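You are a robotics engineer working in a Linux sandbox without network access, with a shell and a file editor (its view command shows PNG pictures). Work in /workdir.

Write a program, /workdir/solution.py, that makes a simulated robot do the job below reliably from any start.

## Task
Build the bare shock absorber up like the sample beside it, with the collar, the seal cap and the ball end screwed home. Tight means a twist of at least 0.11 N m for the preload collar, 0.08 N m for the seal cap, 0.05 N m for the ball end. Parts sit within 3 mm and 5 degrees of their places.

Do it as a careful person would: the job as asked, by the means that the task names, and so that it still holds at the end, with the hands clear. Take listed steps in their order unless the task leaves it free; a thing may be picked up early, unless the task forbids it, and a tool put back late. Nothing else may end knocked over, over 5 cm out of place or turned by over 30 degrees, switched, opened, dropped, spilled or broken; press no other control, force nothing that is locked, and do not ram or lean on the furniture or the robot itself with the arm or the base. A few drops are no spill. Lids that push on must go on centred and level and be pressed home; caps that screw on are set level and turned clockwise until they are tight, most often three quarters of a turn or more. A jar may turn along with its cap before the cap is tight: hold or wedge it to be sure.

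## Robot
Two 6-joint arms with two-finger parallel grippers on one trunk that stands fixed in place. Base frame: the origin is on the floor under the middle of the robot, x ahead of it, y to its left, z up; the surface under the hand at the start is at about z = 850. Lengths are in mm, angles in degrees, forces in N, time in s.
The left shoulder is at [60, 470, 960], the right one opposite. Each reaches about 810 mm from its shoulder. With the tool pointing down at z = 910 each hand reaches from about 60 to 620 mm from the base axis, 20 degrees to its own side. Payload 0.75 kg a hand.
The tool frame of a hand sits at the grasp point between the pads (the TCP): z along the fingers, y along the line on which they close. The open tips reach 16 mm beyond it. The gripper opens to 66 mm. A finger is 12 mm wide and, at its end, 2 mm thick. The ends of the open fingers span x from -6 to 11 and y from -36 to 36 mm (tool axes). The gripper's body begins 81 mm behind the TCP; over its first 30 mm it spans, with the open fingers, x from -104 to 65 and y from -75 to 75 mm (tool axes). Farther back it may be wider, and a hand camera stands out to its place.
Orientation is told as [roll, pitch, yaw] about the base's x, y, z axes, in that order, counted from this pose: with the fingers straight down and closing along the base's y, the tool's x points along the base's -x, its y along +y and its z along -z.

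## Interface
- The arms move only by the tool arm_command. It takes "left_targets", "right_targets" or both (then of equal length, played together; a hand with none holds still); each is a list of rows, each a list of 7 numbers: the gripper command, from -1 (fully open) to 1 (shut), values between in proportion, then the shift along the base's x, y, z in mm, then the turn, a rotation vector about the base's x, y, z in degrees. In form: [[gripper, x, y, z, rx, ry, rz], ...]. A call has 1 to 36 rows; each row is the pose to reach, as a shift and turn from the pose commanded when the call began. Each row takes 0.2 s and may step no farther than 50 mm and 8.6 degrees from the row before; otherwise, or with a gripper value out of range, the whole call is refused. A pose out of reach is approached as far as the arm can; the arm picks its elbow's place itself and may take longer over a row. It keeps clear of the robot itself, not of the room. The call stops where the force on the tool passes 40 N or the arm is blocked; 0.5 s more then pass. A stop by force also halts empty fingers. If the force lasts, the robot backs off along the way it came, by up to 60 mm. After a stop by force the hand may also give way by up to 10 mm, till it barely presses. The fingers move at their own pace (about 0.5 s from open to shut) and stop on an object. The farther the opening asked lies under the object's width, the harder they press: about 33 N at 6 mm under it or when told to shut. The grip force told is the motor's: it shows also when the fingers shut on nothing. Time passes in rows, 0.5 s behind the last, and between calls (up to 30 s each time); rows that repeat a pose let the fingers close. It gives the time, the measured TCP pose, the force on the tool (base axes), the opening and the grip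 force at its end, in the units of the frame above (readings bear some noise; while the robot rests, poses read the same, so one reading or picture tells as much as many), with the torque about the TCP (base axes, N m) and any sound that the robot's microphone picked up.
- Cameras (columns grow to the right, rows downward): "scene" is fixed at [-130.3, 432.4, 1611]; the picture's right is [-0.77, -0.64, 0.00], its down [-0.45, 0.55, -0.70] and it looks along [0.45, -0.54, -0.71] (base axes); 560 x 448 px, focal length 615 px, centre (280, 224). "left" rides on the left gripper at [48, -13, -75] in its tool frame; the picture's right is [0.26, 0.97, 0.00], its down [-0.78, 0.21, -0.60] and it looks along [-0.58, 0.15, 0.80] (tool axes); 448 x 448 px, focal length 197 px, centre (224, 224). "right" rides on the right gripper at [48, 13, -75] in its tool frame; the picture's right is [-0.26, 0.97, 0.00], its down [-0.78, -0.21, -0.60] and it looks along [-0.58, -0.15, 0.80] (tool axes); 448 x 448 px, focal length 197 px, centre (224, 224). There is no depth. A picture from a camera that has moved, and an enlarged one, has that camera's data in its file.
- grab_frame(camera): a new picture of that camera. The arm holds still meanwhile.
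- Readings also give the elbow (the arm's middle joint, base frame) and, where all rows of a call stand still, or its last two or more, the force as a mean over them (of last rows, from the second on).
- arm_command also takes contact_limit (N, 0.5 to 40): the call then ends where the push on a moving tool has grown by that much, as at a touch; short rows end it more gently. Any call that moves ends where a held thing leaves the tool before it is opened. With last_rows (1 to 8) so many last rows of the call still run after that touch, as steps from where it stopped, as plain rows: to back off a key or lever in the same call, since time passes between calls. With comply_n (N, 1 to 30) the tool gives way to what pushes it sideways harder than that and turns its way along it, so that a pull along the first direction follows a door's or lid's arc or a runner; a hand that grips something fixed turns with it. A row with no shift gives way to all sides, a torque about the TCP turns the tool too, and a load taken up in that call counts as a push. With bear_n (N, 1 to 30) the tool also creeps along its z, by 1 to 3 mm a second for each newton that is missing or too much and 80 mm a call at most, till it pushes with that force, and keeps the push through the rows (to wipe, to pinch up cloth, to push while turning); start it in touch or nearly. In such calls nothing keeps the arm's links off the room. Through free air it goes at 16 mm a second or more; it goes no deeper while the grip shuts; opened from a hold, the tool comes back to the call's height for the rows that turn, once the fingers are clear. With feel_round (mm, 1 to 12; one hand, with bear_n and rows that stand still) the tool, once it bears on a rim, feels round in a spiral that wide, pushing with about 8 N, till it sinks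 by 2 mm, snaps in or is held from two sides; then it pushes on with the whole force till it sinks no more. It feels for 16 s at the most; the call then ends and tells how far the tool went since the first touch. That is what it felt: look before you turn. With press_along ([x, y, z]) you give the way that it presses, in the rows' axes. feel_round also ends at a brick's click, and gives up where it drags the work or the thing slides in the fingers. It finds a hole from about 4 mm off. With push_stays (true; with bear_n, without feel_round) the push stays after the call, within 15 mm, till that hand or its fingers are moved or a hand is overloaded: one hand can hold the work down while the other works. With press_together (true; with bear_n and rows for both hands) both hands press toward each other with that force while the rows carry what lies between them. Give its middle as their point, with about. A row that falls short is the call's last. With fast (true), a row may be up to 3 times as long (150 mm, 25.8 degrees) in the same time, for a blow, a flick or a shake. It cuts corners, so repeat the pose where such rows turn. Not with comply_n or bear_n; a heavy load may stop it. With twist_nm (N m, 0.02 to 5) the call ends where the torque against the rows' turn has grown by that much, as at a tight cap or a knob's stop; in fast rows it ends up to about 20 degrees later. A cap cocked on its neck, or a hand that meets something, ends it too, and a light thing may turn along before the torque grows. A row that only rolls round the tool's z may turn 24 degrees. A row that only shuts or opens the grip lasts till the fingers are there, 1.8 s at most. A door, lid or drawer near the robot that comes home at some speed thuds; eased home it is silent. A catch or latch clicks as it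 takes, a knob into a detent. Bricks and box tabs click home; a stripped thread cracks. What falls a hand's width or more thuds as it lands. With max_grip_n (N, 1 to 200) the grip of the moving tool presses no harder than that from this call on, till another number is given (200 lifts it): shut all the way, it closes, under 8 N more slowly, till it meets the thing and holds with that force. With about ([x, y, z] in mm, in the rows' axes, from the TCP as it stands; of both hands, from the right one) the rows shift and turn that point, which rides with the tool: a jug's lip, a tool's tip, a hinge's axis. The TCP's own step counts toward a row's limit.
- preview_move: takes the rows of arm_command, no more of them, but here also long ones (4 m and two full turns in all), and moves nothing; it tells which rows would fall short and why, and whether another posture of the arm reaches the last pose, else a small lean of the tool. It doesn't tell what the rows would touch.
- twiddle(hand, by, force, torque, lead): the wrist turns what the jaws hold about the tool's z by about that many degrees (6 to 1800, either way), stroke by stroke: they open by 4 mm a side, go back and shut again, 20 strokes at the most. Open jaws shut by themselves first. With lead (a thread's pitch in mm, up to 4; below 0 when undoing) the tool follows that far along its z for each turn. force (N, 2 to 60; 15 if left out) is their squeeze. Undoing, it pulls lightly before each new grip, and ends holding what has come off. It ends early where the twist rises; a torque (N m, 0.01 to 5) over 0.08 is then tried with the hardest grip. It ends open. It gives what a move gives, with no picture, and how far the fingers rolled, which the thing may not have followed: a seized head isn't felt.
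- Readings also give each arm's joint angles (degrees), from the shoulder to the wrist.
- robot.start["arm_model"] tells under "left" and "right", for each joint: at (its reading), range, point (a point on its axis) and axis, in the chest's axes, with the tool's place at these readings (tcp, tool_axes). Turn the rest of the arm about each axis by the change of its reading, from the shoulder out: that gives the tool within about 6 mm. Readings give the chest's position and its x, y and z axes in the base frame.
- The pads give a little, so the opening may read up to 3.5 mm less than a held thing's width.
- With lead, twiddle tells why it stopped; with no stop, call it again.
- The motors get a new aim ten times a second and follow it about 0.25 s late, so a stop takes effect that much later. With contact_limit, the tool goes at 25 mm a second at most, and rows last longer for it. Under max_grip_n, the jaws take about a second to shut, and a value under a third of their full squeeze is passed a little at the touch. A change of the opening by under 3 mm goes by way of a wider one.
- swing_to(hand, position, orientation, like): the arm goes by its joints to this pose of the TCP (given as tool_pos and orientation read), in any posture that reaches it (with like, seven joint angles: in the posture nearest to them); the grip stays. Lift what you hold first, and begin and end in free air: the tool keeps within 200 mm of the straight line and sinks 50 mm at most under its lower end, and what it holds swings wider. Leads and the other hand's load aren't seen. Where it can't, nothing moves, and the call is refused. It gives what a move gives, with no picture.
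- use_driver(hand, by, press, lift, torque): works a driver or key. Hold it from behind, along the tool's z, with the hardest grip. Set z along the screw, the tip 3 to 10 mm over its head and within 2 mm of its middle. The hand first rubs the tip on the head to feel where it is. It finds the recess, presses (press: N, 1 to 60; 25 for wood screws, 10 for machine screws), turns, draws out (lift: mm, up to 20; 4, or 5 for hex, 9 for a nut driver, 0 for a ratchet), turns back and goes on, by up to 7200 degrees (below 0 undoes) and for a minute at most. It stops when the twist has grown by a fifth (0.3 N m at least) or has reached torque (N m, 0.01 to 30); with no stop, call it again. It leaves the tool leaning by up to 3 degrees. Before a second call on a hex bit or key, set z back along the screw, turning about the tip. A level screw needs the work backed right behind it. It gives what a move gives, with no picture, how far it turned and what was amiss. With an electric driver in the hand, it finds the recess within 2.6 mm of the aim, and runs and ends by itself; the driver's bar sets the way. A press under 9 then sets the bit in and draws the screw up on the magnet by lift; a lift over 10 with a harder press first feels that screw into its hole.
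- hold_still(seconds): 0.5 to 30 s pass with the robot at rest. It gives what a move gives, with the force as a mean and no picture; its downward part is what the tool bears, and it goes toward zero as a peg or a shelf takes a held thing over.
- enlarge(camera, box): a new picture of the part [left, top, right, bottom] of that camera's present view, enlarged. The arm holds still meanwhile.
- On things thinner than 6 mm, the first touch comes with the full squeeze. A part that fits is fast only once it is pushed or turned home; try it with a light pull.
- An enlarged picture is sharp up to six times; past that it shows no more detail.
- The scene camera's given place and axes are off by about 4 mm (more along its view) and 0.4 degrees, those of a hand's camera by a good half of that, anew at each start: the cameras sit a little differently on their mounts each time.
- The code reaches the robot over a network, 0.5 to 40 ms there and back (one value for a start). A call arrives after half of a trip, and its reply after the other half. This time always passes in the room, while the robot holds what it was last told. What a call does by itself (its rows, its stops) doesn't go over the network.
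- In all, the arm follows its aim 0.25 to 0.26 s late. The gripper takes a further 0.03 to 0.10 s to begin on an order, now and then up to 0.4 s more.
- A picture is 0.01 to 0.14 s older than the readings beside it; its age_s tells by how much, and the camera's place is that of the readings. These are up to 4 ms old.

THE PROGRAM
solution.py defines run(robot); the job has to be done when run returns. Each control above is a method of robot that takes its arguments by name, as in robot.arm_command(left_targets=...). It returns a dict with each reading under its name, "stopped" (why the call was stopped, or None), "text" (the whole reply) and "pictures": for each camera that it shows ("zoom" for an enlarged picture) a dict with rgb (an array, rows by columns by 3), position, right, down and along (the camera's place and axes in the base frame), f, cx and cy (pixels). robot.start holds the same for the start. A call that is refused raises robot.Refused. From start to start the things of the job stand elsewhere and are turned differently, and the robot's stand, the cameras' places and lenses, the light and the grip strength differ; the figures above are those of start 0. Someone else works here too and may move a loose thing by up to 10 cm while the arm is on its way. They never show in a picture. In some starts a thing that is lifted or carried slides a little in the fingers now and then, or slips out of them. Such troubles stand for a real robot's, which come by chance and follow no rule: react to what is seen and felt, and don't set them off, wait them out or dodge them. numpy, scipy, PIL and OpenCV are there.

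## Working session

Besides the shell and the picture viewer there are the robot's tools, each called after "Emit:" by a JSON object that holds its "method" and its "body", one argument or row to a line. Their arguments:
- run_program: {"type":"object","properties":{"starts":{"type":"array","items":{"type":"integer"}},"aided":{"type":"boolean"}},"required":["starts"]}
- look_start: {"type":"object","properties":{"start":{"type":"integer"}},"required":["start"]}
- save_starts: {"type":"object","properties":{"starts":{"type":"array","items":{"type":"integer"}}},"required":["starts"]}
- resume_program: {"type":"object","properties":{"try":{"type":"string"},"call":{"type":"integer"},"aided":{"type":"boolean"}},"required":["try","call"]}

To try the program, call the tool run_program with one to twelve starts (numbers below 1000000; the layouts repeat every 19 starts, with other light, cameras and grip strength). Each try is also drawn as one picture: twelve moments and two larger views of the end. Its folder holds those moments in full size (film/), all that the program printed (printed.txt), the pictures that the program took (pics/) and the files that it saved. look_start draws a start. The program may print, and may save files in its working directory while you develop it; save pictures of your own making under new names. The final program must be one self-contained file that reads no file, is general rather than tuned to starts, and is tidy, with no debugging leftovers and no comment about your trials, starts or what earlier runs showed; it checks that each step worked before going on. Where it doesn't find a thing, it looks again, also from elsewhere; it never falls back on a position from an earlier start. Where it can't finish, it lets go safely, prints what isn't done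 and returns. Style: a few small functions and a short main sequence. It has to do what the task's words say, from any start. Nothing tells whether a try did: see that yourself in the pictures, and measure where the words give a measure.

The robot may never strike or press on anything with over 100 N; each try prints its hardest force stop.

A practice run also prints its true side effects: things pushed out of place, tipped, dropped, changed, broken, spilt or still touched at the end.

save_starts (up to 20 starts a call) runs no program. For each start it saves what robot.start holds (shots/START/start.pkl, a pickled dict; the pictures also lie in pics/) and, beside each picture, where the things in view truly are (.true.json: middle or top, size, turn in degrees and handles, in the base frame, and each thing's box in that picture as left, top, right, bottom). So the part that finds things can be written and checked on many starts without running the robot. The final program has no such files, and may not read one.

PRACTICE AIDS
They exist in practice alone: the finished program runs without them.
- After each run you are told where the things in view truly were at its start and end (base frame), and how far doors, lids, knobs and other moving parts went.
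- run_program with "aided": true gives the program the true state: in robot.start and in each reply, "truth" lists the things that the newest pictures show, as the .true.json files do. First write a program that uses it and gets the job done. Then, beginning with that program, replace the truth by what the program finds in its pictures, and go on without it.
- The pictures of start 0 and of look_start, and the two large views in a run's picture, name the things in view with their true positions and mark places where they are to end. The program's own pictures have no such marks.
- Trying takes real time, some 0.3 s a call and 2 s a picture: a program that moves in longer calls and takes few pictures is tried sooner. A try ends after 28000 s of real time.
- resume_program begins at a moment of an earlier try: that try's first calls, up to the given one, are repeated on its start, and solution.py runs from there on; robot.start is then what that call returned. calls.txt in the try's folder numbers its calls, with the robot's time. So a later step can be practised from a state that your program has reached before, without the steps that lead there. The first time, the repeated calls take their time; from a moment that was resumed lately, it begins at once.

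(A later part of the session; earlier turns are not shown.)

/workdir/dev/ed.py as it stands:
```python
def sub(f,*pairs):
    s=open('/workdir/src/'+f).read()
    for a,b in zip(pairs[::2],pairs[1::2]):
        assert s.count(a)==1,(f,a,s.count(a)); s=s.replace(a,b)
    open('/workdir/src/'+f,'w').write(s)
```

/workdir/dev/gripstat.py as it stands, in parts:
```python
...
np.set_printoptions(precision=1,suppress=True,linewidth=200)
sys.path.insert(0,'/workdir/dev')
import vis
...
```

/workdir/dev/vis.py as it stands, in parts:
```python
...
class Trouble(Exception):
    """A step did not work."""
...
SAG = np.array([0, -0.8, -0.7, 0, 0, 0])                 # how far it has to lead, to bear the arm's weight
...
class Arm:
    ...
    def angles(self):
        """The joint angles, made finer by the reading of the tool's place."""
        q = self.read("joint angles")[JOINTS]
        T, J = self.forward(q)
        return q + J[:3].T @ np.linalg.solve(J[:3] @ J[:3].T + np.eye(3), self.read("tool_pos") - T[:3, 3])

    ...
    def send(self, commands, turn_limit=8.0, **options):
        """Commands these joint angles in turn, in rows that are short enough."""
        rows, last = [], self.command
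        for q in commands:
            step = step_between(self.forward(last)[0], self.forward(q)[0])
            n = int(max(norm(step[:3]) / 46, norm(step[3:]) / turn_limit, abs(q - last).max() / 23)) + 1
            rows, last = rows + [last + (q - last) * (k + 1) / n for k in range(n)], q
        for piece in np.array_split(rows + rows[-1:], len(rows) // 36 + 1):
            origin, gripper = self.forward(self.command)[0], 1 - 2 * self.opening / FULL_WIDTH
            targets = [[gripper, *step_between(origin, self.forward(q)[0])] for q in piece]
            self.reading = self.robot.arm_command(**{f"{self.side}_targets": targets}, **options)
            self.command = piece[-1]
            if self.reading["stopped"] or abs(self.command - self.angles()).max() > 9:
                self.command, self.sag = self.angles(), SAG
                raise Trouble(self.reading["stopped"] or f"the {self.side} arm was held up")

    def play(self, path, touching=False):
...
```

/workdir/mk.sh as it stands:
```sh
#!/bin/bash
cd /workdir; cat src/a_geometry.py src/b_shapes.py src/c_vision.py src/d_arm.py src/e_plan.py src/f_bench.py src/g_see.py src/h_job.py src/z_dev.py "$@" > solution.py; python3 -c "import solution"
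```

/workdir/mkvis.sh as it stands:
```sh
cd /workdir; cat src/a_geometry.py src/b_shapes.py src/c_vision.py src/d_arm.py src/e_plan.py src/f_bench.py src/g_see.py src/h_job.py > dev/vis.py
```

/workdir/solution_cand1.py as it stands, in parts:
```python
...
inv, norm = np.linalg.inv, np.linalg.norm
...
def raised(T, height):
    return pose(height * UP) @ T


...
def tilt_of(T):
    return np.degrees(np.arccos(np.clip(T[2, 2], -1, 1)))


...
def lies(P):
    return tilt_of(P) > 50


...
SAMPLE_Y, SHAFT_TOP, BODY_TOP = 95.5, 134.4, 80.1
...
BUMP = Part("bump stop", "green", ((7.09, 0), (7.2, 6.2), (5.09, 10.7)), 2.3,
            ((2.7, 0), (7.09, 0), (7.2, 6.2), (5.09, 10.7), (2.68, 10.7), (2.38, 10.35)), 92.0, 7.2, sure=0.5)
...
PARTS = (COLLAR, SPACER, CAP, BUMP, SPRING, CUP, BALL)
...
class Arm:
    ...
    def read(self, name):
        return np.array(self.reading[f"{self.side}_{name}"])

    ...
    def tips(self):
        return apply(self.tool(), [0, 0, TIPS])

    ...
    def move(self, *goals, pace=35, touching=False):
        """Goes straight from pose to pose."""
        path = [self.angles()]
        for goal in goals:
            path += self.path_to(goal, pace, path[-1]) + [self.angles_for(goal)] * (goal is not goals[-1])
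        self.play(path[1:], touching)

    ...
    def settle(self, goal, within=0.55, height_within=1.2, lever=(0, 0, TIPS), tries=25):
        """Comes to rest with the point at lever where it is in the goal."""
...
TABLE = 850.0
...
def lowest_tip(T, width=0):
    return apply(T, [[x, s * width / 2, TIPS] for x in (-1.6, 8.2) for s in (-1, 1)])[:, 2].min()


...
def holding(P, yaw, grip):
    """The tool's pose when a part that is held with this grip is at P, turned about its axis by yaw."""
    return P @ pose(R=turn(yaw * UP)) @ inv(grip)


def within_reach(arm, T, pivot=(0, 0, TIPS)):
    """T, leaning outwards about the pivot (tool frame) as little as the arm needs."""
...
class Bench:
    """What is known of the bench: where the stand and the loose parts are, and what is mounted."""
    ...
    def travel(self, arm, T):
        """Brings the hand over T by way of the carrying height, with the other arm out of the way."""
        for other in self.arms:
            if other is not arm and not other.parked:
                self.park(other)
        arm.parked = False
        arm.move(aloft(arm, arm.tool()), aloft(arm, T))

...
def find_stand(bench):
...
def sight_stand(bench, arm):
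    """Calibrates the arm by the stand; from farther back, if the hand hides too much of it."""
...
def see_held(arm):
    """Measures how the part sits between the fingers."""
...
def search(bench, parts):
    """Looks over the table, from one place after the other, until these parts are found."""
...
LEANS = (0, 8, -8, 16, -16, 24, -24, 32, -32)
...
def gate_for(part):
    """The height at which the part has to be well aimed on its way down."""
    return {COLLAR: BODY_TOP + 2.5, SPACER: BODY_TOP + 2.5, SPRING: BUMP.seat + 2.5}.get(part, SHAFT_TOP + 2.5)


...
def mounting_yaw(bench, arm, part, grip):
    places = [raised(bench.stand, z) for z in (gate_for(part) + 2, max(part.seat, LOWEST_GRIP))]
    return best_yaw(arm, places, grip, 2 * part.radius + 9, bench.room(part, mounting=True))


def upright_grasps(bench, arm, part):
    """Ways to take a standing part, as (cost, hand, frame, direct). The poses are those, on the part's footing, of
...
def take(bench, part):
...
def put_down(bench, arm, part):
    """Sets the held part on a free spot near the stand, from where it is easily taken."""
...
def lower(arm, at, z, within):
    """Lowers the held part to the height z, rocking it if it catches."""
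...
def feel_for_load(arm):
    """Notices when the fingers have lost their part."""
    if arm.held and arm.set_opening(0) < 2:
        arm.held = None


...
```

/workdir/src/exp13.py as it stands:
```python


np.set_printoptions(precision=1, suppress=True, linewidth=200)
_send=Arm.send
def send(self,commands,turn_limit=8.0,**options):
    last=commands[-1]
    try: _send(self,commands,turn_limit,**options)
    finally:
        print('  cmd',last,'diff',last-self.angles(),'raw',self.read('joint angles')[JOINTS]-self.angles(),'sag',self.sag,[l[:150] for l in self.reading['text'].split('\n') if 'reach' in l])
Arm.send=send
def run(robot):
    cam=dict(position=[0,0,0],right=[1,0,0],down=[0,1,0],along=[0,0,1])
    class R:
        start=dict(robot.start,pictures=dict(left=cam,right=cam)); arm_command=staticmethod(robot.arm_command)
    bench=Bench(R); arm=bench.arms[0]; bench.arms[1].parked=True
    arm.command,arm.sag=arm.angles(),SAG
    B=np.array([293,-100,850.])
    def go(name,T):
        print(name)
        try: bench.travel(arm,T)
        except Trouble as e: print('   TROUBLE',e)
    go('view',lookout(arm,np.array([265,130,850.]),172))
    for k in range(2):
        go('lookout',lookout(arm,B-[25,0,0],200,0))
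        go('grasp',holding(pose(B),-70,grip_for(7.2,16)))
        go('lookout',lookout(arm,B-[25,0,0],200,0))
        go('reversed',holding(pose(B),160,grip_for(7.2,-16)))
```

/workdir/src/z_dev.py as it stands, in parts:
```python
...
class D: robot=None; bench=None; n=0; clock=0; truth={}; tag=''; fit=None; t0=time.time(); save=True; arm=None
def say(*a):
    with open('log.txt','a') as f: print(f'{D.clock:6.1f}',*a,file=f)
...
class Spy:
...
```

```bash
cd /workdir; for r in 022_start215 024_start211 024_start309 026_start309 026_start402 026_start408 029_start2000 029_start2001 029_start2012 029_start2019; do echo "== $r"; grep -h "TROUBLE in \(put_on\|take\).*bump" runs/$r/log.txt | sed 's/^ *[0-9.]* //' | sort | uniq -c; done; grep -n "GRASP bump" -A40 runs/024_start309/log.txt | grep -v "likely\|\[[0-9]*\] " | cut -c1-200 | sed -n 1,75p
```

```text
== 022_start215
      3 TROUBLE in put_on : the bump stop does not show between the fingers
== 024_start211
      1 TROUBLE in put_on : the bump stop does not go down
      2 TROUBLE in put_on : the bump stop does not show between the fingers
      1 TROUBLE in take : the bump stop is no longer where it was
== 024_start309
     15 TROUBLE in put_on : the bump stop does not go down
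== 026_start309
      1 TROUBLE in put_on : the bump stop does not go down
== 026_start402
      1 TROUBLE in put_on : the bump stop has tilted between the fingers
== 026_start408
      2 TROUBLE in put_on : the bump stop has tilted between the fingers
== 029_start2000
      1 TROUBLE in put_on : the bump stop has tilted between the fingers
== 029_start2001
      1 TROUBLE in put_on : the bump stop has tilted between the fingers
== 029_start2012
      1 TROUBLE in put_on : the bump stop has tilted between the fingers
== 029_start2019
      1 TROUBLE in put_on : the bump stop has tilted between the fingers
407: 602.9 GRASP bump stop left yaw -180 lean 24 direct True
408- 606.9   open 66 l tips [-82.08 106.26 198.89] tilt 0.4 F [ 6. -8.  4.] w 65.8 g 0.2
409- 606.9 SCAN left [375. 135. 850.]
413- 606.9     like 0.00 colour 1.00 NO [452.5  -32.93 850.  ] spin 40 true [349.0, 15.0, 864.0] yaw -39.0 tilt 0 age 0
416- 606.9     like 0.74 colour 0.88 ok [376.46 134.67 849.93] spin -0 true [370.0, 137.0, 855.0] yaw 58.0 tilt 0 age 0
419- 619.6     like 0.85 colour 1.00 ok [376.39 134.08 848.97] spin -0 true [370.0, 137.0, 855.0] yaw 58.0 tilt 0 age 0
420- 623.3   settled [0.64 0.57 1.43]
421- 625.2   settled [-0.19 -1.81 -0.34]
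422- 626.3   open 0 l tips [-54.81 112.34   2.03] tilt 24.3 F [-1.  0. 11.] w 12.8 g 27.9
423- 626.3 PUT ON bump stop call 446
426- 629.1     like 0.56 colour 0.88 ok [ 429.91   29.32 1019.57] spin -170 true [423.0, 32.0, 1035.0] yaw 53.0 tilt 13 age 0
428- 629.1     like 0.74 colour 1.00 ok [ 429.22   29.92 1024.8 ] spin -170 true [423.0, 32.0, 1035.0] yaw 53.0 tilt 13 age 0
429- 629.1     grip [-0.9  -0.43 15.39] [ 27.27  -2.96 -50.31] l tips [  0.18   2.33 172.74] tilt 25.1 F [-7. 12. -5.] w 12.6 g 28.0 part [ -1.84   2.46 174.8 ]
431- 631.7     like 0.75 colour 1.00 ok [430.64  26.92 989.95] spin -170 true [425.0, 28.0, 999.0] yaw 53.0 tilt 8 age 0
433- 631.7     like 0.82 colour 1.00 ok [430.73  26.7  993.45] spin -170 true [425.0, 28.0, 999.0] yaw 53.0 tilt 8 age 0
434- 631.7     grip [ 0.95 -0.65 11.83] [ 26.82  -4.83 -50.41] l tips [  1.84  -0.68 137.45] tilt 28.6 F [0. 2. 2.] w 12.6 g 28.2 part [ -0.33  -0.76 143.45]
435- 637.0   settled [-0.36  0.19  0.44]
436- 638.9   touch to 123.8 l tips [  1.65   1.71 117.04] tilt 28.5 F [  8. -15.   2.] w 12.4 g 27.9 part [ -0.47   1.47 123.05]
437- 640.7   touch to 112.7 l tips [  2.14   1.16 109.44] tilt 28.6 F [ 2. -2.  3.] w 12.3 g 27.9 part [  0.01   0.92 115.44]
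438- 642.6   touch to 101.6 l tips [ 1.76  1.32 97.49] tilt 28.5 F [ 2. -4.  2.] w 12.3 g 27.8 part [ -0.35   1.08 103.5 ]
439- 644.6   touch to 90.5 l tips [ 2.49  1.23 93.19] tilt 29.1 F [ 2. -5. 10.] w 12.3 g 28.1 part [ 0.31  1.01 99.18]
440- 648.8   touch to 88.5 l tips [ 2.5   1.12 93.3 ] tilt 29.0 F [ 3. -8.  7.] w 12.2 g 28.0 part [ 0.32  0.93 99.29]
441- 653.8   touch to 86.5 l tips [ 2.58  1.08 93.16] tilt 29.2 F [ 3. -9.  8.] w 12.2 g 28.0 part [ 0.36  0.93 99.14]
442- 653.8 TROUBLE in put_on : the bump stop does not go down
443- 654.7   open 0 l tips [ 2.6   1.09 93.18] tilt 29.3 F [ 4. -8.  7.] w 12.2 g 28.5 part [ 0.37  0.93 99.15]
444- 654.7 PUT ON bump stop call 465
447- 656.5     like 0.88 colour 1.00 ok [ 431.15   28.45 1026.8 ] spin -169 true [425.0, 31.0, 1032.0] yaw 54.0 tilt 2 age 0
```

```bash
cd /workdir; diff <(cat src_bak24/{b_shapes,e_plan,g_see,h_job}.py) <(cat src_bak26/{b_shapes,e_plan,g_see,h_job}.py) | cut -c1-170 | head -150
```

```text
180c180
<             ((7.09, 0), (7.2, 6.2), (5.09, 10.7), (2.68, 10.7), (2.38, 10.35)), 92.0, 5.2, sure=0.5)
---
>             ((7.09, 0), (7.2, 6.2), (5.09, 10.7), (2.68, 10.7), (2.38, 10.35)), 92.0, 7.2, sure=0.5)
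228a229,232
> def lowest_tip(T, width=0):
>     return apply(T, [[x, s * width / 2, TIPS] for x in (-1.6, 8.2) for s in (-1, 1)])[:, 2].min()
> 
> 
233,234c237,242
<     lowest = apply(T, [[-1.6, 0, TIPS], [8.2, 0, TIPS]])[:, 2].min()
<     return inv(raised(T, max(0, 2.0 - lowest)))
---
>     return inv(raised(T, max(0, min(part.hold - 3, 3.2) - lowest_tip(T))))
> 
> 
> def overhang(arm):
>     """How much higher the held part has to be let go, for the fingertips to stay over what it will rest on."""
>     return max(0, 1 - lowest_tip(inv(arm.grip), arm.read("width")))
383c391
<             see_part(arm, part, P, (4, 1, 4, 4, 10, part.spin_doubt), shape, part.spins)]
---
>             see_part(arm, part, P, (5, 1.5, 7, 15, 22, part.spin_doubt), shape, part.spins)]
388c396,397
<     spin = pose(R=turn(untwist(inv(arm.grip) @ grip)[5] * UP))
---
>     slide = inv(arm.grip) @ grip
>     spin = pose(R=turn(untwist(slide)[5] * UP))
389a399,400
>     if tilt_of(slide) > 6:
>         raise Trouble(f"the {part.name} has tilted between the fingers")
439a451
> STROKE_OPENING = 40.0
448a461,465
> def landing(part):
>     """The height at which the part comes to rest on the shock before it is screwed."""
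>     return part.seat + (THREAD if part.tight else 0)
> 
> 
517c534
<     arm.come_down(T)
---
>     arm.come_down(raised(T, overhang(arm)))
535c552
<     if cost == np.inf:
---
>     if cost == np.inf or abs(arm.grip[1, 2]) > 0.12:   # or it leans so that the shaft would meet a finger
540c557
<     gate, low = gate_for(part), max(part.seat + 0.5 + (THREAD if part.tight else 0), LOWEST_GRIP + 12)
---
>     gate = gate_for(part)
546a564
>     low = max(landing(part) + 0.5 + overhang(arm), LOWEST_GRIP + 12)
572,574c590
<             elif gap_to_seat(bench, part) is not None:
<                 return
<             else:
---
>             elif (gap := gap_to_seat(bench, part)) is None:
577a594,598
>             elif gap < 2.5 or part.tight:
>                 return
>             else:
>                 print(f"The {part.name} has caught {gap:.0f} mm over its seat; twisting it down.")
>                 Strokes(bench, part).stroke(SQUEEZE, 22, 44, 0.05)
590c611
<     P, room = raised(bench.stand, part.seat + THREAD), bench.room(part, mounting=True)
---
>     P, room = raised(bench.stand, landing(part)), bench.room(part, mounting=True)
595c616
<                 if strain(arm, holding(P, yaw, grip), 2 * part.radius + 9, room, 2.0) < np.inf:
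---
>                 if strain(arm, holding(P, yaw, grip), STROKE_OPENING, room, 2.0) < np.inf:
606c627
<     """The strokes with which a hand turns a part down its thread."""
---
>     """The strokes with which a hand turns a part on the shock. To begin with, the hand comes over the part."""
609,611c630,638
<         self.bench, self.part, self.wide = bench, part, 2 * part.radius + 9
<         self.arm, self.lean, self.grip, self.first, self.last = stroke_plan(bench, part)
<         self.turned, self.twists = 0, []
---
>         arm, self.lean, self.grip, self.first, self.last = stroke_plan(bench, part)
>         self.bench, self.part, self.arm, self.yaw, self.turned, self.twists = bench, part, arm, self.first, 0, []
>         over = raised(self.at(self.first), part.height - part.hold + 7)
>         prepare(bench, arm)
>         arm.opening = STROKE_OPENING
>         bench.travel(arm, over)
>         sight_stand(bench, arm)
>         arm.move(within_reach(arm, raised(over, 2)), pace=15)
>         arm.settle(within_reach(arm, over), 1.5, 2)
614c641
<         z = max(self.part.seat + max(0, THREAD - self.turned / 360), LOWEST_GRIP)
---
>         z = max(self.part.seat, landing(self.part) - self.turned / 360, LOWEST_GRIP)
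617,626c644
<     def come(self):
<         arm, over = self.arm, raised(self.at(self.first), self.part.height + 2)
<         prepare(self.bench, arm)
<         arm.opening = self.wide
<         self.bench.travel(arm, over)
<         sight_stand(self.bench, arm)
<         arm.move(within_reach(arm, raised(over, 2)), pace=15)
<         arm.settle(within_reach(arm, over), 1.5, 2)
< 
<     def turn_hand(self, a, b):
---
>     def turn_hand(self, yaw):
628,630c646,650
<             return self.arm.roll(b - a)
<         yaws = np.linspace(a, b, int(abs(b - a) / 7) + 2)[1:]
<         self.arm.play([self.arm.angles_for(self.at(yaw)) for yaw in yaws], touching=True)
---
>             self.arm.roll(yaw - self.yaw)
>         else:
>             yaws = np.linspace(self.yaw, yaw, int(abs(yaw - self.yaw) / 7) + 2)[1:]
>             self.arm.play([self.arm.angles_for(self.at(yaw)) for yaw in yaws], touching=True)
>         self.yaw = yaw
635,636c655,658
<         arm, yaw, end = self.arm, self.first, max(self.last, self.first - span)
<         arm.settle(self.at(yaw), 1.0, 1.4)
---
>         arm, end = self.arm, max(self.last, self.first - span)
>         if self.yaw != self.first:
>             self.turn_hand(self.first)
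>         arm.settle(self.at(self.first), 1.0, 1.4)
641,644c663,666
<         while yaw > end + 5 and most < limit and not rolled:
<             by = min(step, yaw - end)
<             self.turn_hand(yaw, yaw - by)
<             yaw, self.turned = yaw - by, self.turned + by
---
>         while self.yaw > end + 5 and most < limit and not rolled:
>             by = min(step, self.yaw - end)
>             self.turn_hand(self.yaw - by)
>             self.turned += by
650,651c672
<         arm.set_opening(self.wide)
<         self.turn_hand(yaw, self.first)
---
>         arm.set_opening(STROKE_OPENING)
677,679c698
<             strokes = Strokes(bench, part)
<             strokes.come()
<             twist, gap = tighten(strokes), gap_to_seat(bench, part)
---
>             twist, gap = tighten(Strokes(bench, part)), gap_to_seat(bench, part)
686c705
<                 arm.set_opening(2 * part.radius + 9)
---
```

```bash
cd /workdir; grep -c "out of reach" runs/*/log.txt | grep -v ':0'; grep -h "GRASP bump" runs/0{26,29,31,37}_*/log.txt | grep -v "lies True" | sed 's/.*lean //; s/ lies.*//' | sort | uniq -c | sort -rn; for r in 026_start402 026_start408 029_start2000 029_start2001 029_start2012 029_start2019; do echo == $r; grep -B14 -m1 "TROUBLE in see_held : the bump" runs/$r/log.txt | grep "GRASP\|open 0\|like \|settled" | cut -c1-190; done
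```

```text
runs/034_start4001/log.txt:23
     33 -0 direct True
     11 8 direct True
     10 -8 direct True
      7 -16 direct True
      1 24 direct True
== 026_start402
 464.0     like 0.77 colour 1.00 ok [288.05 -94.31 849.85] spin -0 true [292.0, -98.0, 855.0] yaw 8.0 tilt 0 age 0
 472.8     like 0.85 colour 1.00 ok [287.42 -96.24 849.92] spin -0 true [292.0, -98.0, 855.0] yaw 8.0 tilt 0 age 0
 475.1   settled [-0.76  0.76 -1.62]
 478.8   settled [-0.12  0.37 -1.76]
 480.0   open 0 l tips [ -31.6  -234.61    7.55] tilt 15.8 F [-2.  4.  0.] w 12.5 g 32.9
 483.3     like 0.84 colour 1.00 ok [ 321.64  131.13 1022.75] spin -51 true [325.0, 129.0, 1028.0] yaw 34.0 tilt 6 age 0
 483.3     like 0.87 colour 1.00 ok [ 321.34  130.94 1022.87] spin -51 true [325.0, 129.0, 1028.0] yaw 34.0 tilt 6 age 0
== 026_start408
 447.9     like 0.86 colour 1.00 ok [361.06 254.42 849.97] spin 0 true [349.0, 255.0, 856.0] yaw 106.0 tilt 0 age 0
 456.8     like 0.79 colour 0.92 ok [409.76 283.07 848.17] spin -0 true [397.0, 284.0, 855.0] yaw -76.0 tilt 0 age 0
 458.4   settled [-0.04  0.44 -0.37]
 459.4   settled [0.03 0.16 0.47]
 460.5   open 0 l tips [ 24.24 204.46   1.39] tilt 0.3 F [-0. -0.  2.] w 13.0 g 32.6
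 465.4     like 0.69 colour 0.92 ok [ 388.35   80.39 1019.9 ] spin -50 true [375.0, 81.0, 1026.0] yaw -129.0 tilt 9 age 0
 465.4     like 0.71 colour 0.96 ok [ 388.83   81.43 1020.3 ] spin -50 true [375.0, 81.0, 1026.0] yaw -129.0 tilt 9 age 0
== 029_start2000
 647.1     like 0.76 colour 1.00 ok [373.36 126.64 849.89] spin -0 true [370.0, 137.0, 855.0] yaw 58.0 tilt 0 age 0
 657.2     like 0.88 colour 1.00 ok [373.92 127.26 849.97] spin -0 true [370.0, 137.0, 855.0] yaw 58.0 tilt 0 age 0
 660.5   settled [-0.39  1.07  1.13]
 662.4   settled [-0.2   0.35 -0.49]
 663.5   open 0 l tips [-51.59 109.86   5.81] tilt 16.0 F [-2.  1. -0.] w 13.3 g 27.4
 668.7     like 0.68 colour 1.00 ok [ 433.18   19.25 1020.22] spin -50 true [428.0, 32.0, 1027.0] yaw -36.0 tilt 9 age 0
 668.7     like 0.86 colour 1.00 ok [ 432.93   21.01 1021.95] spin -50 true [428.0, 32.0, 1027.0] yaw -36.0 tilt 9 age 0
== 029_start2001
 553.9     like 0.00 colour 1.00 NO [510.58 -13.38 850.  ] spin 60 true [250.0, 98.0, 864.0] yaw -26.0 tilt 0 age 0
 553.9     like 0.41 colour 1.00 NO [564.95 107.76 849.96] spin -88 true [250.0, 98.0, 864.0] yaw -26.0 tilt 0 age 0
 567.3     like 0.82 colour 0.88 ok [444.72 117.32 849.29] spin 0 true [436.0, 125.0, 855.0] yaw -42.0 tilt 0 age 0
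 569.9   settled [ 0.17 -0.53  0.31]
 571.7   settled [-0.04  0.13  0.28]
 572.8   open 0 l tips [109.77  -4.96   4.49] tilt 7.9 F [-5.  6.  1.] w 13.3 g 31.9
 578.4     like 0.65 colour 0.88 ok [ 334.93  122.47 1021.89] spin -49 true [325.0, 132.0, 1030.0] yaw 57.0 tilt 8 age 0
 578.4     like 0.74 colour 0.92 ok [ 333.42  122.65 1024.58] spin -49 true [325.0, 132.0, 1030.0] yaw 57.0 tilt 8 age 0
== 029_start2012
 513.4     like 0.87 colour 1.00 ok [ 295.6  -134.91  849.8 ] spin -170 true [296.0, -135.0, 864.0] yaw -165.0 tilt 0 age 0
 526.8     like 0.82 colour 1.00 ok [303.08 -16.02 848.6 ] spin -0 true [301.0, -17.0, 855.0] yaw 10.0 tilt 0 age 0
 528.4   settled [ 0.76 -0.07 -0.39]
 530.3   settled [-0.1  -0.81 -0.36]
 531.4   open 0 r tips [-73.46   6.17   2.84] tilt 7.9 F [-2. -5. -0.] w 13.0 g 28.5
 534.4     like 0.71 colour 0.88 ok [ 376.35  -20.49 1022.1 ] spin 160 true [376.0, -22.0, 1029.0] yaw 35.0 tilt 4 age 0
 534.4     like 0.83 colour 0.92 ok [ 376.44  -21.37 1022.94] spin 160 true [376.0, -22.0, 1029.0] yaw 35.0 tilt 4 age 0
== 029_start2019
 675.0     like 0.77 colour 0.92 ok [376.43 132.89 849.87] spin 0 true [370.0, 137.0, 855.0] yaw 58.0 tilt 0 age 0
 685.4     like 0.88 colour 1.00 ok [376.51 133.65 849.86] spin 0 true [370.0, 137.0, 855.0] yaw 58.0 tilt 0 age 0
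 686.9   settled [ 0.28 -0.31 -0.63]
 688.8   settled [-0.89  0.52  0.39]
 689.9   open 0 l tips [-51.08 109.25   5.03] tilt 16.2 F [-2.  2.  0.] w 13.3 g 24.9
 695.1     like 0.46 colour 1.00 NO [ 431.79   27.89 1020.11] spin -50 true [427.0, 31.0, 1023.0] yaw -45.0 tilt 17 age 0
 695.1     like 0.86 colour 1.00 ok [ 431.65   25.19 1018.47] spin -50 true [427.0, 31.0, 1023.0] yaw -45.0 tilt 17 age 0
```

```bash
cd /workdir; python3 - <<'E'
import sys
sys.path.insert(0,'/workdir/dev')
from ed import sub
sub('d_arm.py', """            if self.reading["stopped"] or abs(self.command - self.angles()).max() > 9:
                self.command, self.sag = self.angles(), SAG
                raise Trouble(self.reading["stopped"] or f"the {self.side} arm was held up")
""", """            short = "out of reach" in self.reading["text"] or abs(self.command - self.angles()).max() > 20
            if self.reading["stopped"] or short:   # the next rows then count from where the arm has got to
                self.command, self.sag = self.angles() + SAG / 2, SAG
                raise Trouble(self.reading["stopped"] or f"the {self.side} arm fell short of its aim")
""")
E
sed -i 's/arm.command,arm.sag=arm.angles(),SAG/arm.command,arm.sag=arm.angles()+SAG\/2,SAG/' src/exp13.py; bash mkvis.sh; cat dev/vis.py src/exp13.py > solution.py; python3 -c "import solution"
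```

```text
(no output)
```

Emit:
{"method": "resume_program", "body": {
  "try": "039_start5000",
  "call": 400
}}

```text
start 5000: the program ran to its end; ended at 560 s after 9 calls; force stops 0; side effects: none; picture: runs/044_start5000/film.png
truly, at the start (base frame, mm): bump stop middle [292.0, -98.0, 855.0], turned 8.0 degrees; spacer ring middle [373.0, 448.0, 854.0], turned -94.0 degrees; shock spring middle [250.0, 54.0, 882.0], turned 121.0 degrees; spring cup middle [299.0, 343.0, 856.0], turned -17.0 degrees; preload collar middle [400.0, 158.0, 854.0], turned -31.0 degrees; seal cap middle [381.0, 309.0, 856.0], turned 131.0 degrees; ball end middle [409.0, -56.0, 864.0], turned -71.0 degrees; steering wheel middle [516.0, 306.0, 1002.0], turned to 0.0 degrees (shut 0.0, open 35.0); steering trim knob middle [557.0, 318.0, 1043.0], turned to -0.0 degrees (shut -90.0, open 90.0); transmitter power switch middle [557.0, 367.0, 1042.0], slid to 0.0 (shut 0.0, open 8.0); yellow-ringed spare front wheel middle [510.0, 200.0, 867.0], turned -90.0 degrees; truing lever middle [576.0, 53.0, 1005.0], turned to -0.0 degrees (shut 0.0, open 28.0); radio transmitter middle [560.0, 332.0, 966.0], turned -90.0 degrees; truer switch middle [544.0, 104.0, 890.0], slid to 0.0 (shut 0.0, open 12.0); sanding block middle [540.0, -165.0, 865.0], turned 0.0 degrees; truer arbor middle [583.0, 30.0, 920.0], turned to -0.0 degrees (shut 0.0, open 360.0)
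truly, at the end (base frame, mm): bump stop middle [292.0, -98.0, 855.0], turned 15.0 degrees; spacer ring middle [325.0, 130.0, 897.0], turned -53.0 degrees; shock spring middle [250.0, 54.0, 882.0], turned 121.0 degrees; spring cup middle [299.0, 343.0, 856.0], turned -17.0 degrees; preload collar middle [325.0, 130.0, 889.0], turned 98.0 degrees; seal cap middle [325.0, 130.0, 936.0], turned -109.0 degrees; ball end middle [409.0, -56.0, 864.0], turned -71.0 degrees; sanding block middle [540.0, -165.0, 865.0], turned 0.0 degrees; truing lever middle [576.0, 53.0, 1005.0], turned to -0.0 degrees (shut 0.0, open 28.0); truer arbor middle [583.0, 30.0, 920.0], turned to -0.0 degrees (shut 0.0, open 360.0); truer switch middle [544.0, 104.0, 890.0], slid to 0.0 (shut 0.0, open 12.0); tyre truer middle [600.0, 30.0, 910.0], turned -90.0 degrees; dusting brush middle [620.0, -100.0, 858.0], turned 0.0 degrees; yellow-ringed spare front wheel middle [510.0, 200.0, 867.0], turned -90.0 degrees
truly, parts that move: steering wheel turns from 0 (shut) to 35 (open) degrees: 0 at the start, 0 to 0 on the way, 0 at the end; steering trim knob turns from -90 (shut) to 90 (open) degrees: -0 at the start, -0 to -0 on the way, -0 at the end; transmitter power switch slides from 0 (shut) to 8 (open) mm: 0 at the start, 0 to 0 on the way, 0 at the end; truing lever turns from 0 (shut) to 28 (open) degrees: -0 at the start, -0 to -0 on the way, -0 at the end; truer switch slides from 0 (shut) to 12 (open) mm: 0 at the start, 0 to 0 on the way, 0 at the end; truer arbor turns from 0 (shut) to 360 (open) degrees: -0 at the start, -0 to -0 on the way, -0 at the end
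view
  cmd [58.7  5.9 84.5  0.1 88.2 29.8] diff [-0.6 -1.3  0.1  0.4  0.1  0. ] raw [-0.   0.  -0.1 -0.  -0.1 -0. ] sag [ 0.  -0.8 -0.7  0.   0.   0. ] []
lookout
  cmd [69.7 33.5 40.   0.4 91.5 35.3] diff [ 0.2 -1.3  0.8  0.2 -0.9  0.4] raw [-0.  0.  0. -0. -0. -0.] sag [-0.4 -0.8 -0.4  0.3  0.   0. ] []
grasp
  cmd [67.3 39.7 36.3  1.1 78.6 -2.9] diff [-0.3 -0.4 -0.7 -0.  -0.  -0.3] raw [ 0.   0.  -0.   0.  -0.1 -0. ] sag [ 0.  -0.8  0.2  0.3 -0.8  0. ] []
lookout
  cmd [70.  32.4 41.4  0.  91.3 35.4] diff [ 0.2 -2.2  0.4  0.  -0.5  0.5] raw [-0.   0.1 -0.  -0.  -0.1 -0. ] sag [-0.1 -0.8 -0.1  0.1 -0.1  0. ] []
reversed
  cmd [  72.9   40.    34.4  -13.8   81.7 -127.2] diff [ 0.4 -1.3  1.  -0.5 -1.3  0.1] raw [ 0.   0.1  0.   0.  -0.   0. ] sag [ 0.  -1.7 -0.1  0.1 -0.4  0.1] []
lookout
  cmd [69.9 31.5 42.  -0.3 90.3 35.4] diff [-0.4 -2.   0.   0.3  0.   0.3] raw [ 0.  0. -0.  0. -0. -0.] sag [ 0.2 -1.7  0.5 -0.4 -1.2  0.1] []
grasp
  cmd [67.2 38.9 36.5  1.  79.3 -2.9] diff [-0.2 -0.6 -0.5  0.1  0.  -0.3] raw [ 0. -0. -0.  0. -0. -0.] sag [-0.2 -1.7  0.5  0.2 -0.1  0.1] []
lookout
  cmd [70.  32.1 41.5  0.2 91.4 35.4] diff [ 0.3 -2.   0.1  0.2  0.   0.3] raw [0.  0.1 0.  0.  0.  0. ] sag [-0.2 -1.1  0.   0.2 -0.1  0.1] []
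reversed
  cmd [  73.    40.2   34.6  -13.7   82.  -127.2] diff [ 0.4 -2.1  2.2 -0.4 -1.9  0.2] raw [-0.  0.  0. -0.  0. -0.] sag [ 0.1 -1.4  0.   0.2 -0.1  0.1] []
```

```bash
cd /workdir; cat > src/exp14.py <<'E'


D.save=False
import random, json
def thread(bench,arm,part,rec):
    cost,yaw=mounting_yaw(bench,arm,part,arm.grip)
    if cost==np.inf: rec['out']='noyaw'; return
    def at(z): return within_reach(arm,holding(raised(bench.stand,z),yaw,arm.grip),arm.grip[:3,3])
    gate=gate_for(part); g0=arm.grip.copy()
    bench.travel(arm,at(SHAFT_TOP)); sight_stand(bench,arm)
    try: see_held(arm)
    finally:
        rec['tilt']=round(float(tilt_of(inv(g0)@arm.grip)),1); rec['tip']=round(float(lowest_tip(inv(arm.grip))),1); rec['grip']=arm.grip[:3,3].round(1).tolist()
    arm.move(*[at(z) for z in sorted({SHAFT_TOP+7.5,gate+5},reverse=True)],pace=12)
    see_held(arm)
    arm.settle(at(gate+1),0.55,2,lever=arm.grip[:3,3])
    rec['out']='threading'
    try: lower(arm,at,gate-11,5)
    finally: arm.move(at(gate-5),at(gate+8),pace=8,touching=True)
    rec['out']='ok'
def run(robot):
    global LEANS
    robot=Spy(robot); bench=Bench(robot); rng=random.Random(int(robot.start['left_tool_pos'][0]*10)); all_leans=LEANS; recs=[]
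    _pd=globals()['put_down']
    try:
        find_stand(bench); search(bench,PARTS)
        for k in range(12):
            P=bench.loose.pop(BUMP,None); bench.lost.discard(BUMP)
            object.__setattr__(BUMP,'hold',(5.4,7.2)[(k+k//2)%2]); bench.tried.clear()
            if P is None:
                bench.lost.add(BUMP); search(bench,[BUMP])
                if BUMP not in bench.loose: print('lost'); break
            else: bench.loose[BUMP]=P
            lean=rng.choice([0,0,8,-8,16,-16]); rec=dict(hold=BUMP.hold,lean=lean,lies=bool(lies(bench.loose[BUMP])),out='take'); LEANS=(lean,)
            if not any(c[0]<np.inf and c[3] for a in bench.arms for c in upright_grasps(bench,a,BUMP)): LEANS=all_leans; rec['lean']=None
            try:
                take(bench,BUMP)
                arm=next((a for a in bench.arms if a.held),None)
                if arm is None: rec['out']='relay'
                else:
                    rec['w']=float(arm.read('width')); rec['z']=round(float(arm.tips()[2]-TABLE),1); rec['out']='carry'
                    thread(bench,arm,BUMP,rec)
            except (Trouble,robot.Refused) as e:
                rec['err']=str(e)[-75:]
                for a in bench.arms: feel_for_load(a)
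            try:
                for a in bench.arms:
                    if a.held: put_down(bench,a,BUMP)
            except (Trouble,robot.Refused) as e:
                rec['err2']=str(e)[-75:]
                for a in bench.arms:
                    feel_for_load(a)
                    if a.held: put_down(bench,a,BUMP)
            recs.append(rec); say('REC',rec); json.dump(recs,open('recs.json','w'))
            if time.time()-D.t0>1800: break
    except Exception: say(traceback.format_exc()); print(traceback.format_exc()[-300:])
    print(len(recs),'cycles')
E
./mk.sh src/exp14.py
```

```text
(no output)
```

Emit:
{"method": "run_program", "body": {
  "starts": [5000,3003,5002,5011,1001,1009,4101,4102,4103,4104,4105,4106],
  "aided": true
}}

```text
start 5000: the program ran to its end; ended at 645 s after 447 calls; force stops 0; side effects: none; picture: runs/045_start5000/film.png
truly, at the start (base frame, mm): bump stop middle [292.0, -98.0, 855.0], turned 8.0 degrees; spacer ring middle [373.0, 448.0, 854.0], turned -94.0 degrees; shock spring middle [250.0, 54.0, 882.0], turned 121.0 degrees; spring cup middle [299.0, 343.0, 856.0], turned -17.0 degrees; preload collar middle [400.0, 158.0, 854.0], turned -31.0 degrees; seal cap middle [381.0, 309.0, 856.0], turned 131.0 degrees; ball end middle [409.0, -56.0, 864.0], turned -71.0 degrees; steering wheel middle [516.0, 306.0, 1002.0], turned to 0.0 degrees (shut 0.0, open 35.0); steering trim knob middle [557.0, 318.0, 1043.0], turned to -0.0 degrees (shut -90.0, open 90.0); transmitter power switch middle [557.0, 367.0, 1042.0], slid to 0.0 (shut 0.0, open 8.0); yellow-ringed spare front wheel middle [510.0, 200.0, 867.0], turned -90.0 degrees; truing lever middle [576.0, 53.0, 1005.0], turned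 to -0.0 degrees (shut 0.0, open 28.0); radio transmitter middle [560.0, 332.0, 966.0], turned -90.0 degrees; truer switch middle [544.0, 104.0, 890.0], slid to 0.0 (shut 0.0, open 12.0); sanding block middle [540.0, -165.0, 865.0], turned 0.0 degrees; truer arbor middle [583.0, 30.0, 920.0], turned to -0.0 degrees (shut 0.0, open 360.0)
truly, at the end (base frame, mm): bump stop middle [235.0, 141.0, 855.0], turned 90.0 degrees; spacer ring middle [373.0, 448.0, 854.0], turned -94.0 degrees; shock spring middle [250.0, 54.0, 882.0], turned 121.0 degrees; spring cup middle [299.0, 343.0, 856.0], turned -17.0 degrees; preload collar middle [400.0, 158.0, 854.0], turned -31.0 degrees; seal cap middle [381.0, 309.0, 856.0], turned 131.0 degrees; ball end middle [409.0, -56.0, 864.0], turned -71.0 degrees; yellow-ringed spare front wheel middle [510.0, 200.0, 867.0], turned -90.0 degrees; truer switch middle [544.0, 104.0, 890.0], slid to 0.0 (shut 0.0, open 12.0); steering wheel middle [516.0, 306.0, 1002.0], turned to 0.0 degrees (shut 0.0, open 35.0); truer arbor middle [583.0, 30.0, 920.0], turned to -0.0 degrees (shut 0.0, open 360.0); truing lever middle [576.0, 53.0, 1005.0], turned to -0.0 degrees (shut 0.0, open 28.0); radio transmitter middle [560.0, 332.0, 966.0], turned -90.0 degrees; tyre truer middle [600.0, 30.0, 910.0], turned -90.0 degrees; steering trim knob middle [557.0, 318.0, 1043.0], turned to -0.0 degrees (shut -90.0, open 90.0); transmitter power switch middle [557.0, 367.0, 1042.0], slid to 0.0 (shut 0.0, open 8.0)
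truly, parts that move: steering wheel turns from 0 (shut) to 35 (open) degrees: 0 at the start, 0 to 0 on the way, 0 at the end; steering trim knob turns from -90 (shut) to 90 (open) degrees: -0 at the start, -0 to -0 on the way, -0 at the end; transmitter power switch slides from 0 (shut) to 8 (open) mm: 0 at the start, 0 to 0 on the way, 0 at the end; truing lever turns from 0 (shut) to 28 (open) degrees: -0 at the start, -0 to -0 on the way, -0 at the end; truer switch slides from 0 (shut) to 12 (open) mm: 0 at the start, 0 to 0 on the way, 0 at the end; truer arbor turns from 0 (shut) to 360 (open) degrees: -0 at the start, -0 to -0 on the way, -0 at the end; throttle trigger turns from 0 (shut) to 24 (open) degrees: -0 at the start, -0 to -0 on the way, -0 at the end
12 cycles

start 3003: the program ran to its end; ended at 600 s after 398 calls; force stops 0; side effects: none; picture: runs/045_start3003/film.png
truly, at the start (base frame, mm): bump stop middle [261.0, -11.0, 855.0], turned 86.0 degrees; spacer ring middle [408.0, 206.0, 854.0], turned -52.0 degrees; shock spring middle [387.0, 80.0, 882.0], turned -138.0 degrees; spring cup middle [405.0, 414.0, 856.0], turned 103.0 degrees; preload collar middle [446.0, 13.0, 854.0], turned 142.0 degrees; seal cap middle [266.0, 276.0, 856.0], turned -91.0 degrees; ball end middle [311.0, 53.0, 864.0], turned -110.0 degrees; steering wheel middle [516.0, 306.0, 1002.0], turned to 0.0 degrees (shut 0.0, open 35.0); steering trim knob middle [557.0, 318.0, 1043.0], turned to -0.0 degrees (shut -90.0, open 90.0); transmitter power switch middle [557.0, 367.0, 1042.0], slid to 0.0 (shut 0.0, open 8.0); truing lever middle [576.0, 53.0, 1005.0], turned to -0.0 degrees (shut 0.0, open 28.0); radio transmitter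 middle [560.0, 332.0, 966.0], turned -90.0 degrees; yellow-ringed spare front wheel middle [510.0, 200.0, 867.0], turned -90.0 degrees; truer arbor middle [583.0, 30.0, 920.0], turned to -0.0 degrees (shut 0.0, open 360.0); truer switch middle [544.0, 104.0, 890.0], slid to 0.0 (shut 0.0, open 12.0); sanding block middle [540.0, -165.0, 865.0], turned 0.0 degrees
truly, at the end (base frame, mm): bump stop middle [234.0, 52.0, 855.0], turned 179.0 degrees; spacer ring middle [408.0, 206.0, 854.0], turned -52.0 degrees; shock spring middle [387.0, 80.0, 882.0], turned -138.0 degrees; spring cup middle [405.0, 414.0, 856.0], turned 103.0 degrees; preload collar middle [446.0, 13.0, 854.0], turned 142.0 degrees; seal cap middle [266.0, 276.0, 856.0], turned -91.0 degrees; ball end middle [311.0, 53.0, 864.0], turned -110.0 degrees; yellow-ringed spare front wheel middle [510.0, 200.0, 867.0], turned -90.0 degrees; truer switch middle [544.0, 104.0, 890.0], slid to 0.0 (shut 0.0, open 12.0); truer arbor middle [583.0, 30.0, 920.0], turned to -0.0 degrees (shut 0.0, open 360.0); truing lever middle [576.0, 53.0, 1005.0], turned to -0.0 degrees (shut 0.0, open 28.0); sanding block middle [540.0, -165.0, 865.0], turned 0.0 degrees; tyre truer middle [600.0, 30.0, 910.0], turned -90.0 degrees; steering wheel middle [516.0, 306.0, 1002.0], turned to 0.0 degrees (shut 0.0, open 35.0); dusting brush middle [620.0, -100.0, 858.0], turned 0.0 degrees; radio transmitter middle [560.0, 332.0, 966.0], turned -90.0 degrees
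truly, parts that move: steering wheel turns from 0 (shut) to 35 (open) degrees: 0 at the start, 0 to 0 on the way, 0 at the end; steering trim knob turns from -90 (shut) to 90 (open) degrees: -0 at the start, -0 to -0 on the way, -0 at the end; transmitter power switch slides from 0 (shut) to 8 (open) mm: 0 at the start, 0 to 0 on the way, 0 at the end; truing lever turns from 0 (shut) to 28 (open) degrees: -0 at the start, -0 to -0 on the way, -0 at the end; truer arbor turns from 0 (shut) to 360 (open) degrees: -0 at the start, -0 to -0 on the way, -0 at the end; truer switch slides from 0 (shut) to 12 (open) mm: 0 at the start, 0 to 0 on the way, 0 at the end
12 cycles

start 5002: the program ran to its end; ended at 708 s after 449 calls; force stops 0; side effects: none; picture: runs/045_start5002/film.png
truly, at the start (base frame, mm): bump stop middle [370.0, 137.0, 855.0], turned 58.0 degrees; spacer ring middle [515.0, 176.0, 854.0], turned -62.0 degrees; shock spring middle [461.0, -78.0, 882.0], turned -45.0 degrees; spring cup middle [358.0, 342.0, 856.0], turned 78.0 degrees; preload collar middle [553.0, 18.0, 854.0], turned 127.0 degrees; seal cap middle [505.0, 222.0, 856.0], turned -178.0 degrees; ball end middle [349.0, 15.0, 864.0], turned -39.0 degrees; steering wheel middle [616.0, 206.0, 1002.0], turned to 0.0 degrees (shut 0.0, open 35.0); steering trim knob middle [657.0, 218.0, 1043.0], turned to -0.0 degrees (shut -90.0, open 90.0); truing lever middle [676.0, -47.0, 1005.0], turned to -0.0 degrees (shut 0.0, open 28.0); transmitter power switch middle [657.0, 267.0, 1042.0], slid to 0.0 (shut 0.0, open 8.0); yellow-ringed spare front wheel middle [610.0, 100.0, 867.0], turned -90.0 degrees
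truly, at the end (base frame, mm): bump stop middle [333.0, 87.0, 855.0], turned 5.0 degrees; spacer ring middle [515.0, 176.0, 854.0], turned -62.0 degrees; shock spring middle [461.0, -78.0, 882.0], turned -45.0 degrees; spring cup middle [358.0, 342.0, 856.0], turned 78.0 degrees; preload collar middle [553.0, 18.0, 854.0], turned 127.0 degrees; seal cap middle [505.0, 222.0, 856.0], turned -178.0 degrees; ball end middle [349.0, 15.0, 864.0], turned -39.0 degrees; yellow-ringed spare front wheel middle [610.0, 100.0, 867.0], turned -90.0 degrees; truer switch middle [644.0, 4.0, 890.0], slid to 0.0 (shut 0.0, open 12.0); steering wheel middle [616.0, 206.0, 1002.0], turned to 0.0 degrees (shut 0.0, open 35.0); radio transmitter middle [660.0, 232.0, 966.0], turned -90.0 degrees; truer arbor middle [683.0, -70.0, 920.0], turned to -0.0 degrees (shut 0.0, open 360.0); steering trim knob middle [657.0, 218.0, 1043.0], turned to -0.0 degrees (shut -90.0, open 90.0); truing lever middle [676.0, -47.0, 1005.0], turned to -0.0 degrees (shut 0.0, open 28.0); tyre truer middle [700.0, -70.0, 910.0], turned -90.0 degrees; transmitter power switch middle [657.0, 267.0, 1042.0], slid to 0.0 (shut 0.0, open 8.0)
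truly, parts that move: steering wheel turns from 0 (shut) to 35 (open) degrees: 0 at the start, 0 to 0 on the way, 0 at the end; steering trim knob turns from -90 (shut) to 90 (open) degrees: -0 at the start, -0 to -0 on the way, -0 at the end; truing lever turns from 0 (shut) to 28 (open) degrees: -0 at the start, -0 to -0 on the way, -0 at the end; transmitter power switch slides from 0 (shut) to 8 (open) mm: 0 at the start, 0 to 0 on the way, 0 at the end; truer switch slides from 0 (shut) to 12 (open) mm: 0 at the start, 0 to 0 on the way, 0 at the end; truer arbor turns from 0 (shut) to 360 (open) degrees: -0 at the start, -0 to -0 on the way, -0 at the end; throttle trigger turns from 0 (shut) to 24 (open) degrees: -0 at the start, -0 to -0 on the way, -0 at the end; pack C connector turns from 0 (shut) to 40 (open) degrees: -0 at the start, -0 to -0 on the way, -0 at the end
12 cycles

start 5011: the program ran to its end; ended at 705 s after 435 calls; force stops 0; side effects: none; picture: runs/045_start5011/film.png
truly, at the start (base frame, mm): bump stop middle [320.0, 44.0, 855.0], turned 24.0 degrees; spacer ring middle [366.0, 216.0, 854.0], turned 7.0 degrees; shock spring middle [347.0, -111.0, 882.0], turned -43.0 degrees; spring cup middle [325.0, 133.0, 856.0], turned -15.0 degrees; preload collar middle [443.0, 49.0, 854.0], turned 83.0 degrees; seal cap middle [498.0, 243.0, 856.0], turned -156.0 degrees; ball end middle [427.0, -82.0, 864.0], turned -175.0 degrees; steering wheel middle [566.0, 156.0, 1002.0], turned to 0.0 degrees (shut 0.0, open 35.0); truing lever middle [625.0, -97.0, 1005.0], turned to -0.0 degrees (shut 0.0, open 28.0); steering trim knob middle [607.0, 168.0, 1043.0], turned to -0.0 degrees (shut -90.0, open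 90.0); transmitter power switch middle [607.0, 217.0, 1042.0], slid to 0.0 (shut 0.0, open 8.0); yellow-ringed spare front wheel middle [560.0, 50.0, 867.0], turned -90.0 degrees; radio transmitter middle [610.0, 182.0, 966.0], turned -90.0 degrees; truer arbor middle [633.0, -120.0, 920.0], turned to -0.0 degrees (shut 0.0, open 360.0); truer switch middle [594.0, -46.0, 890.0], slid to 0.0 (shut 0.0, open 12.0); sanding block middle [590.0, -315.0, 865.0], turned 0.0 degrees
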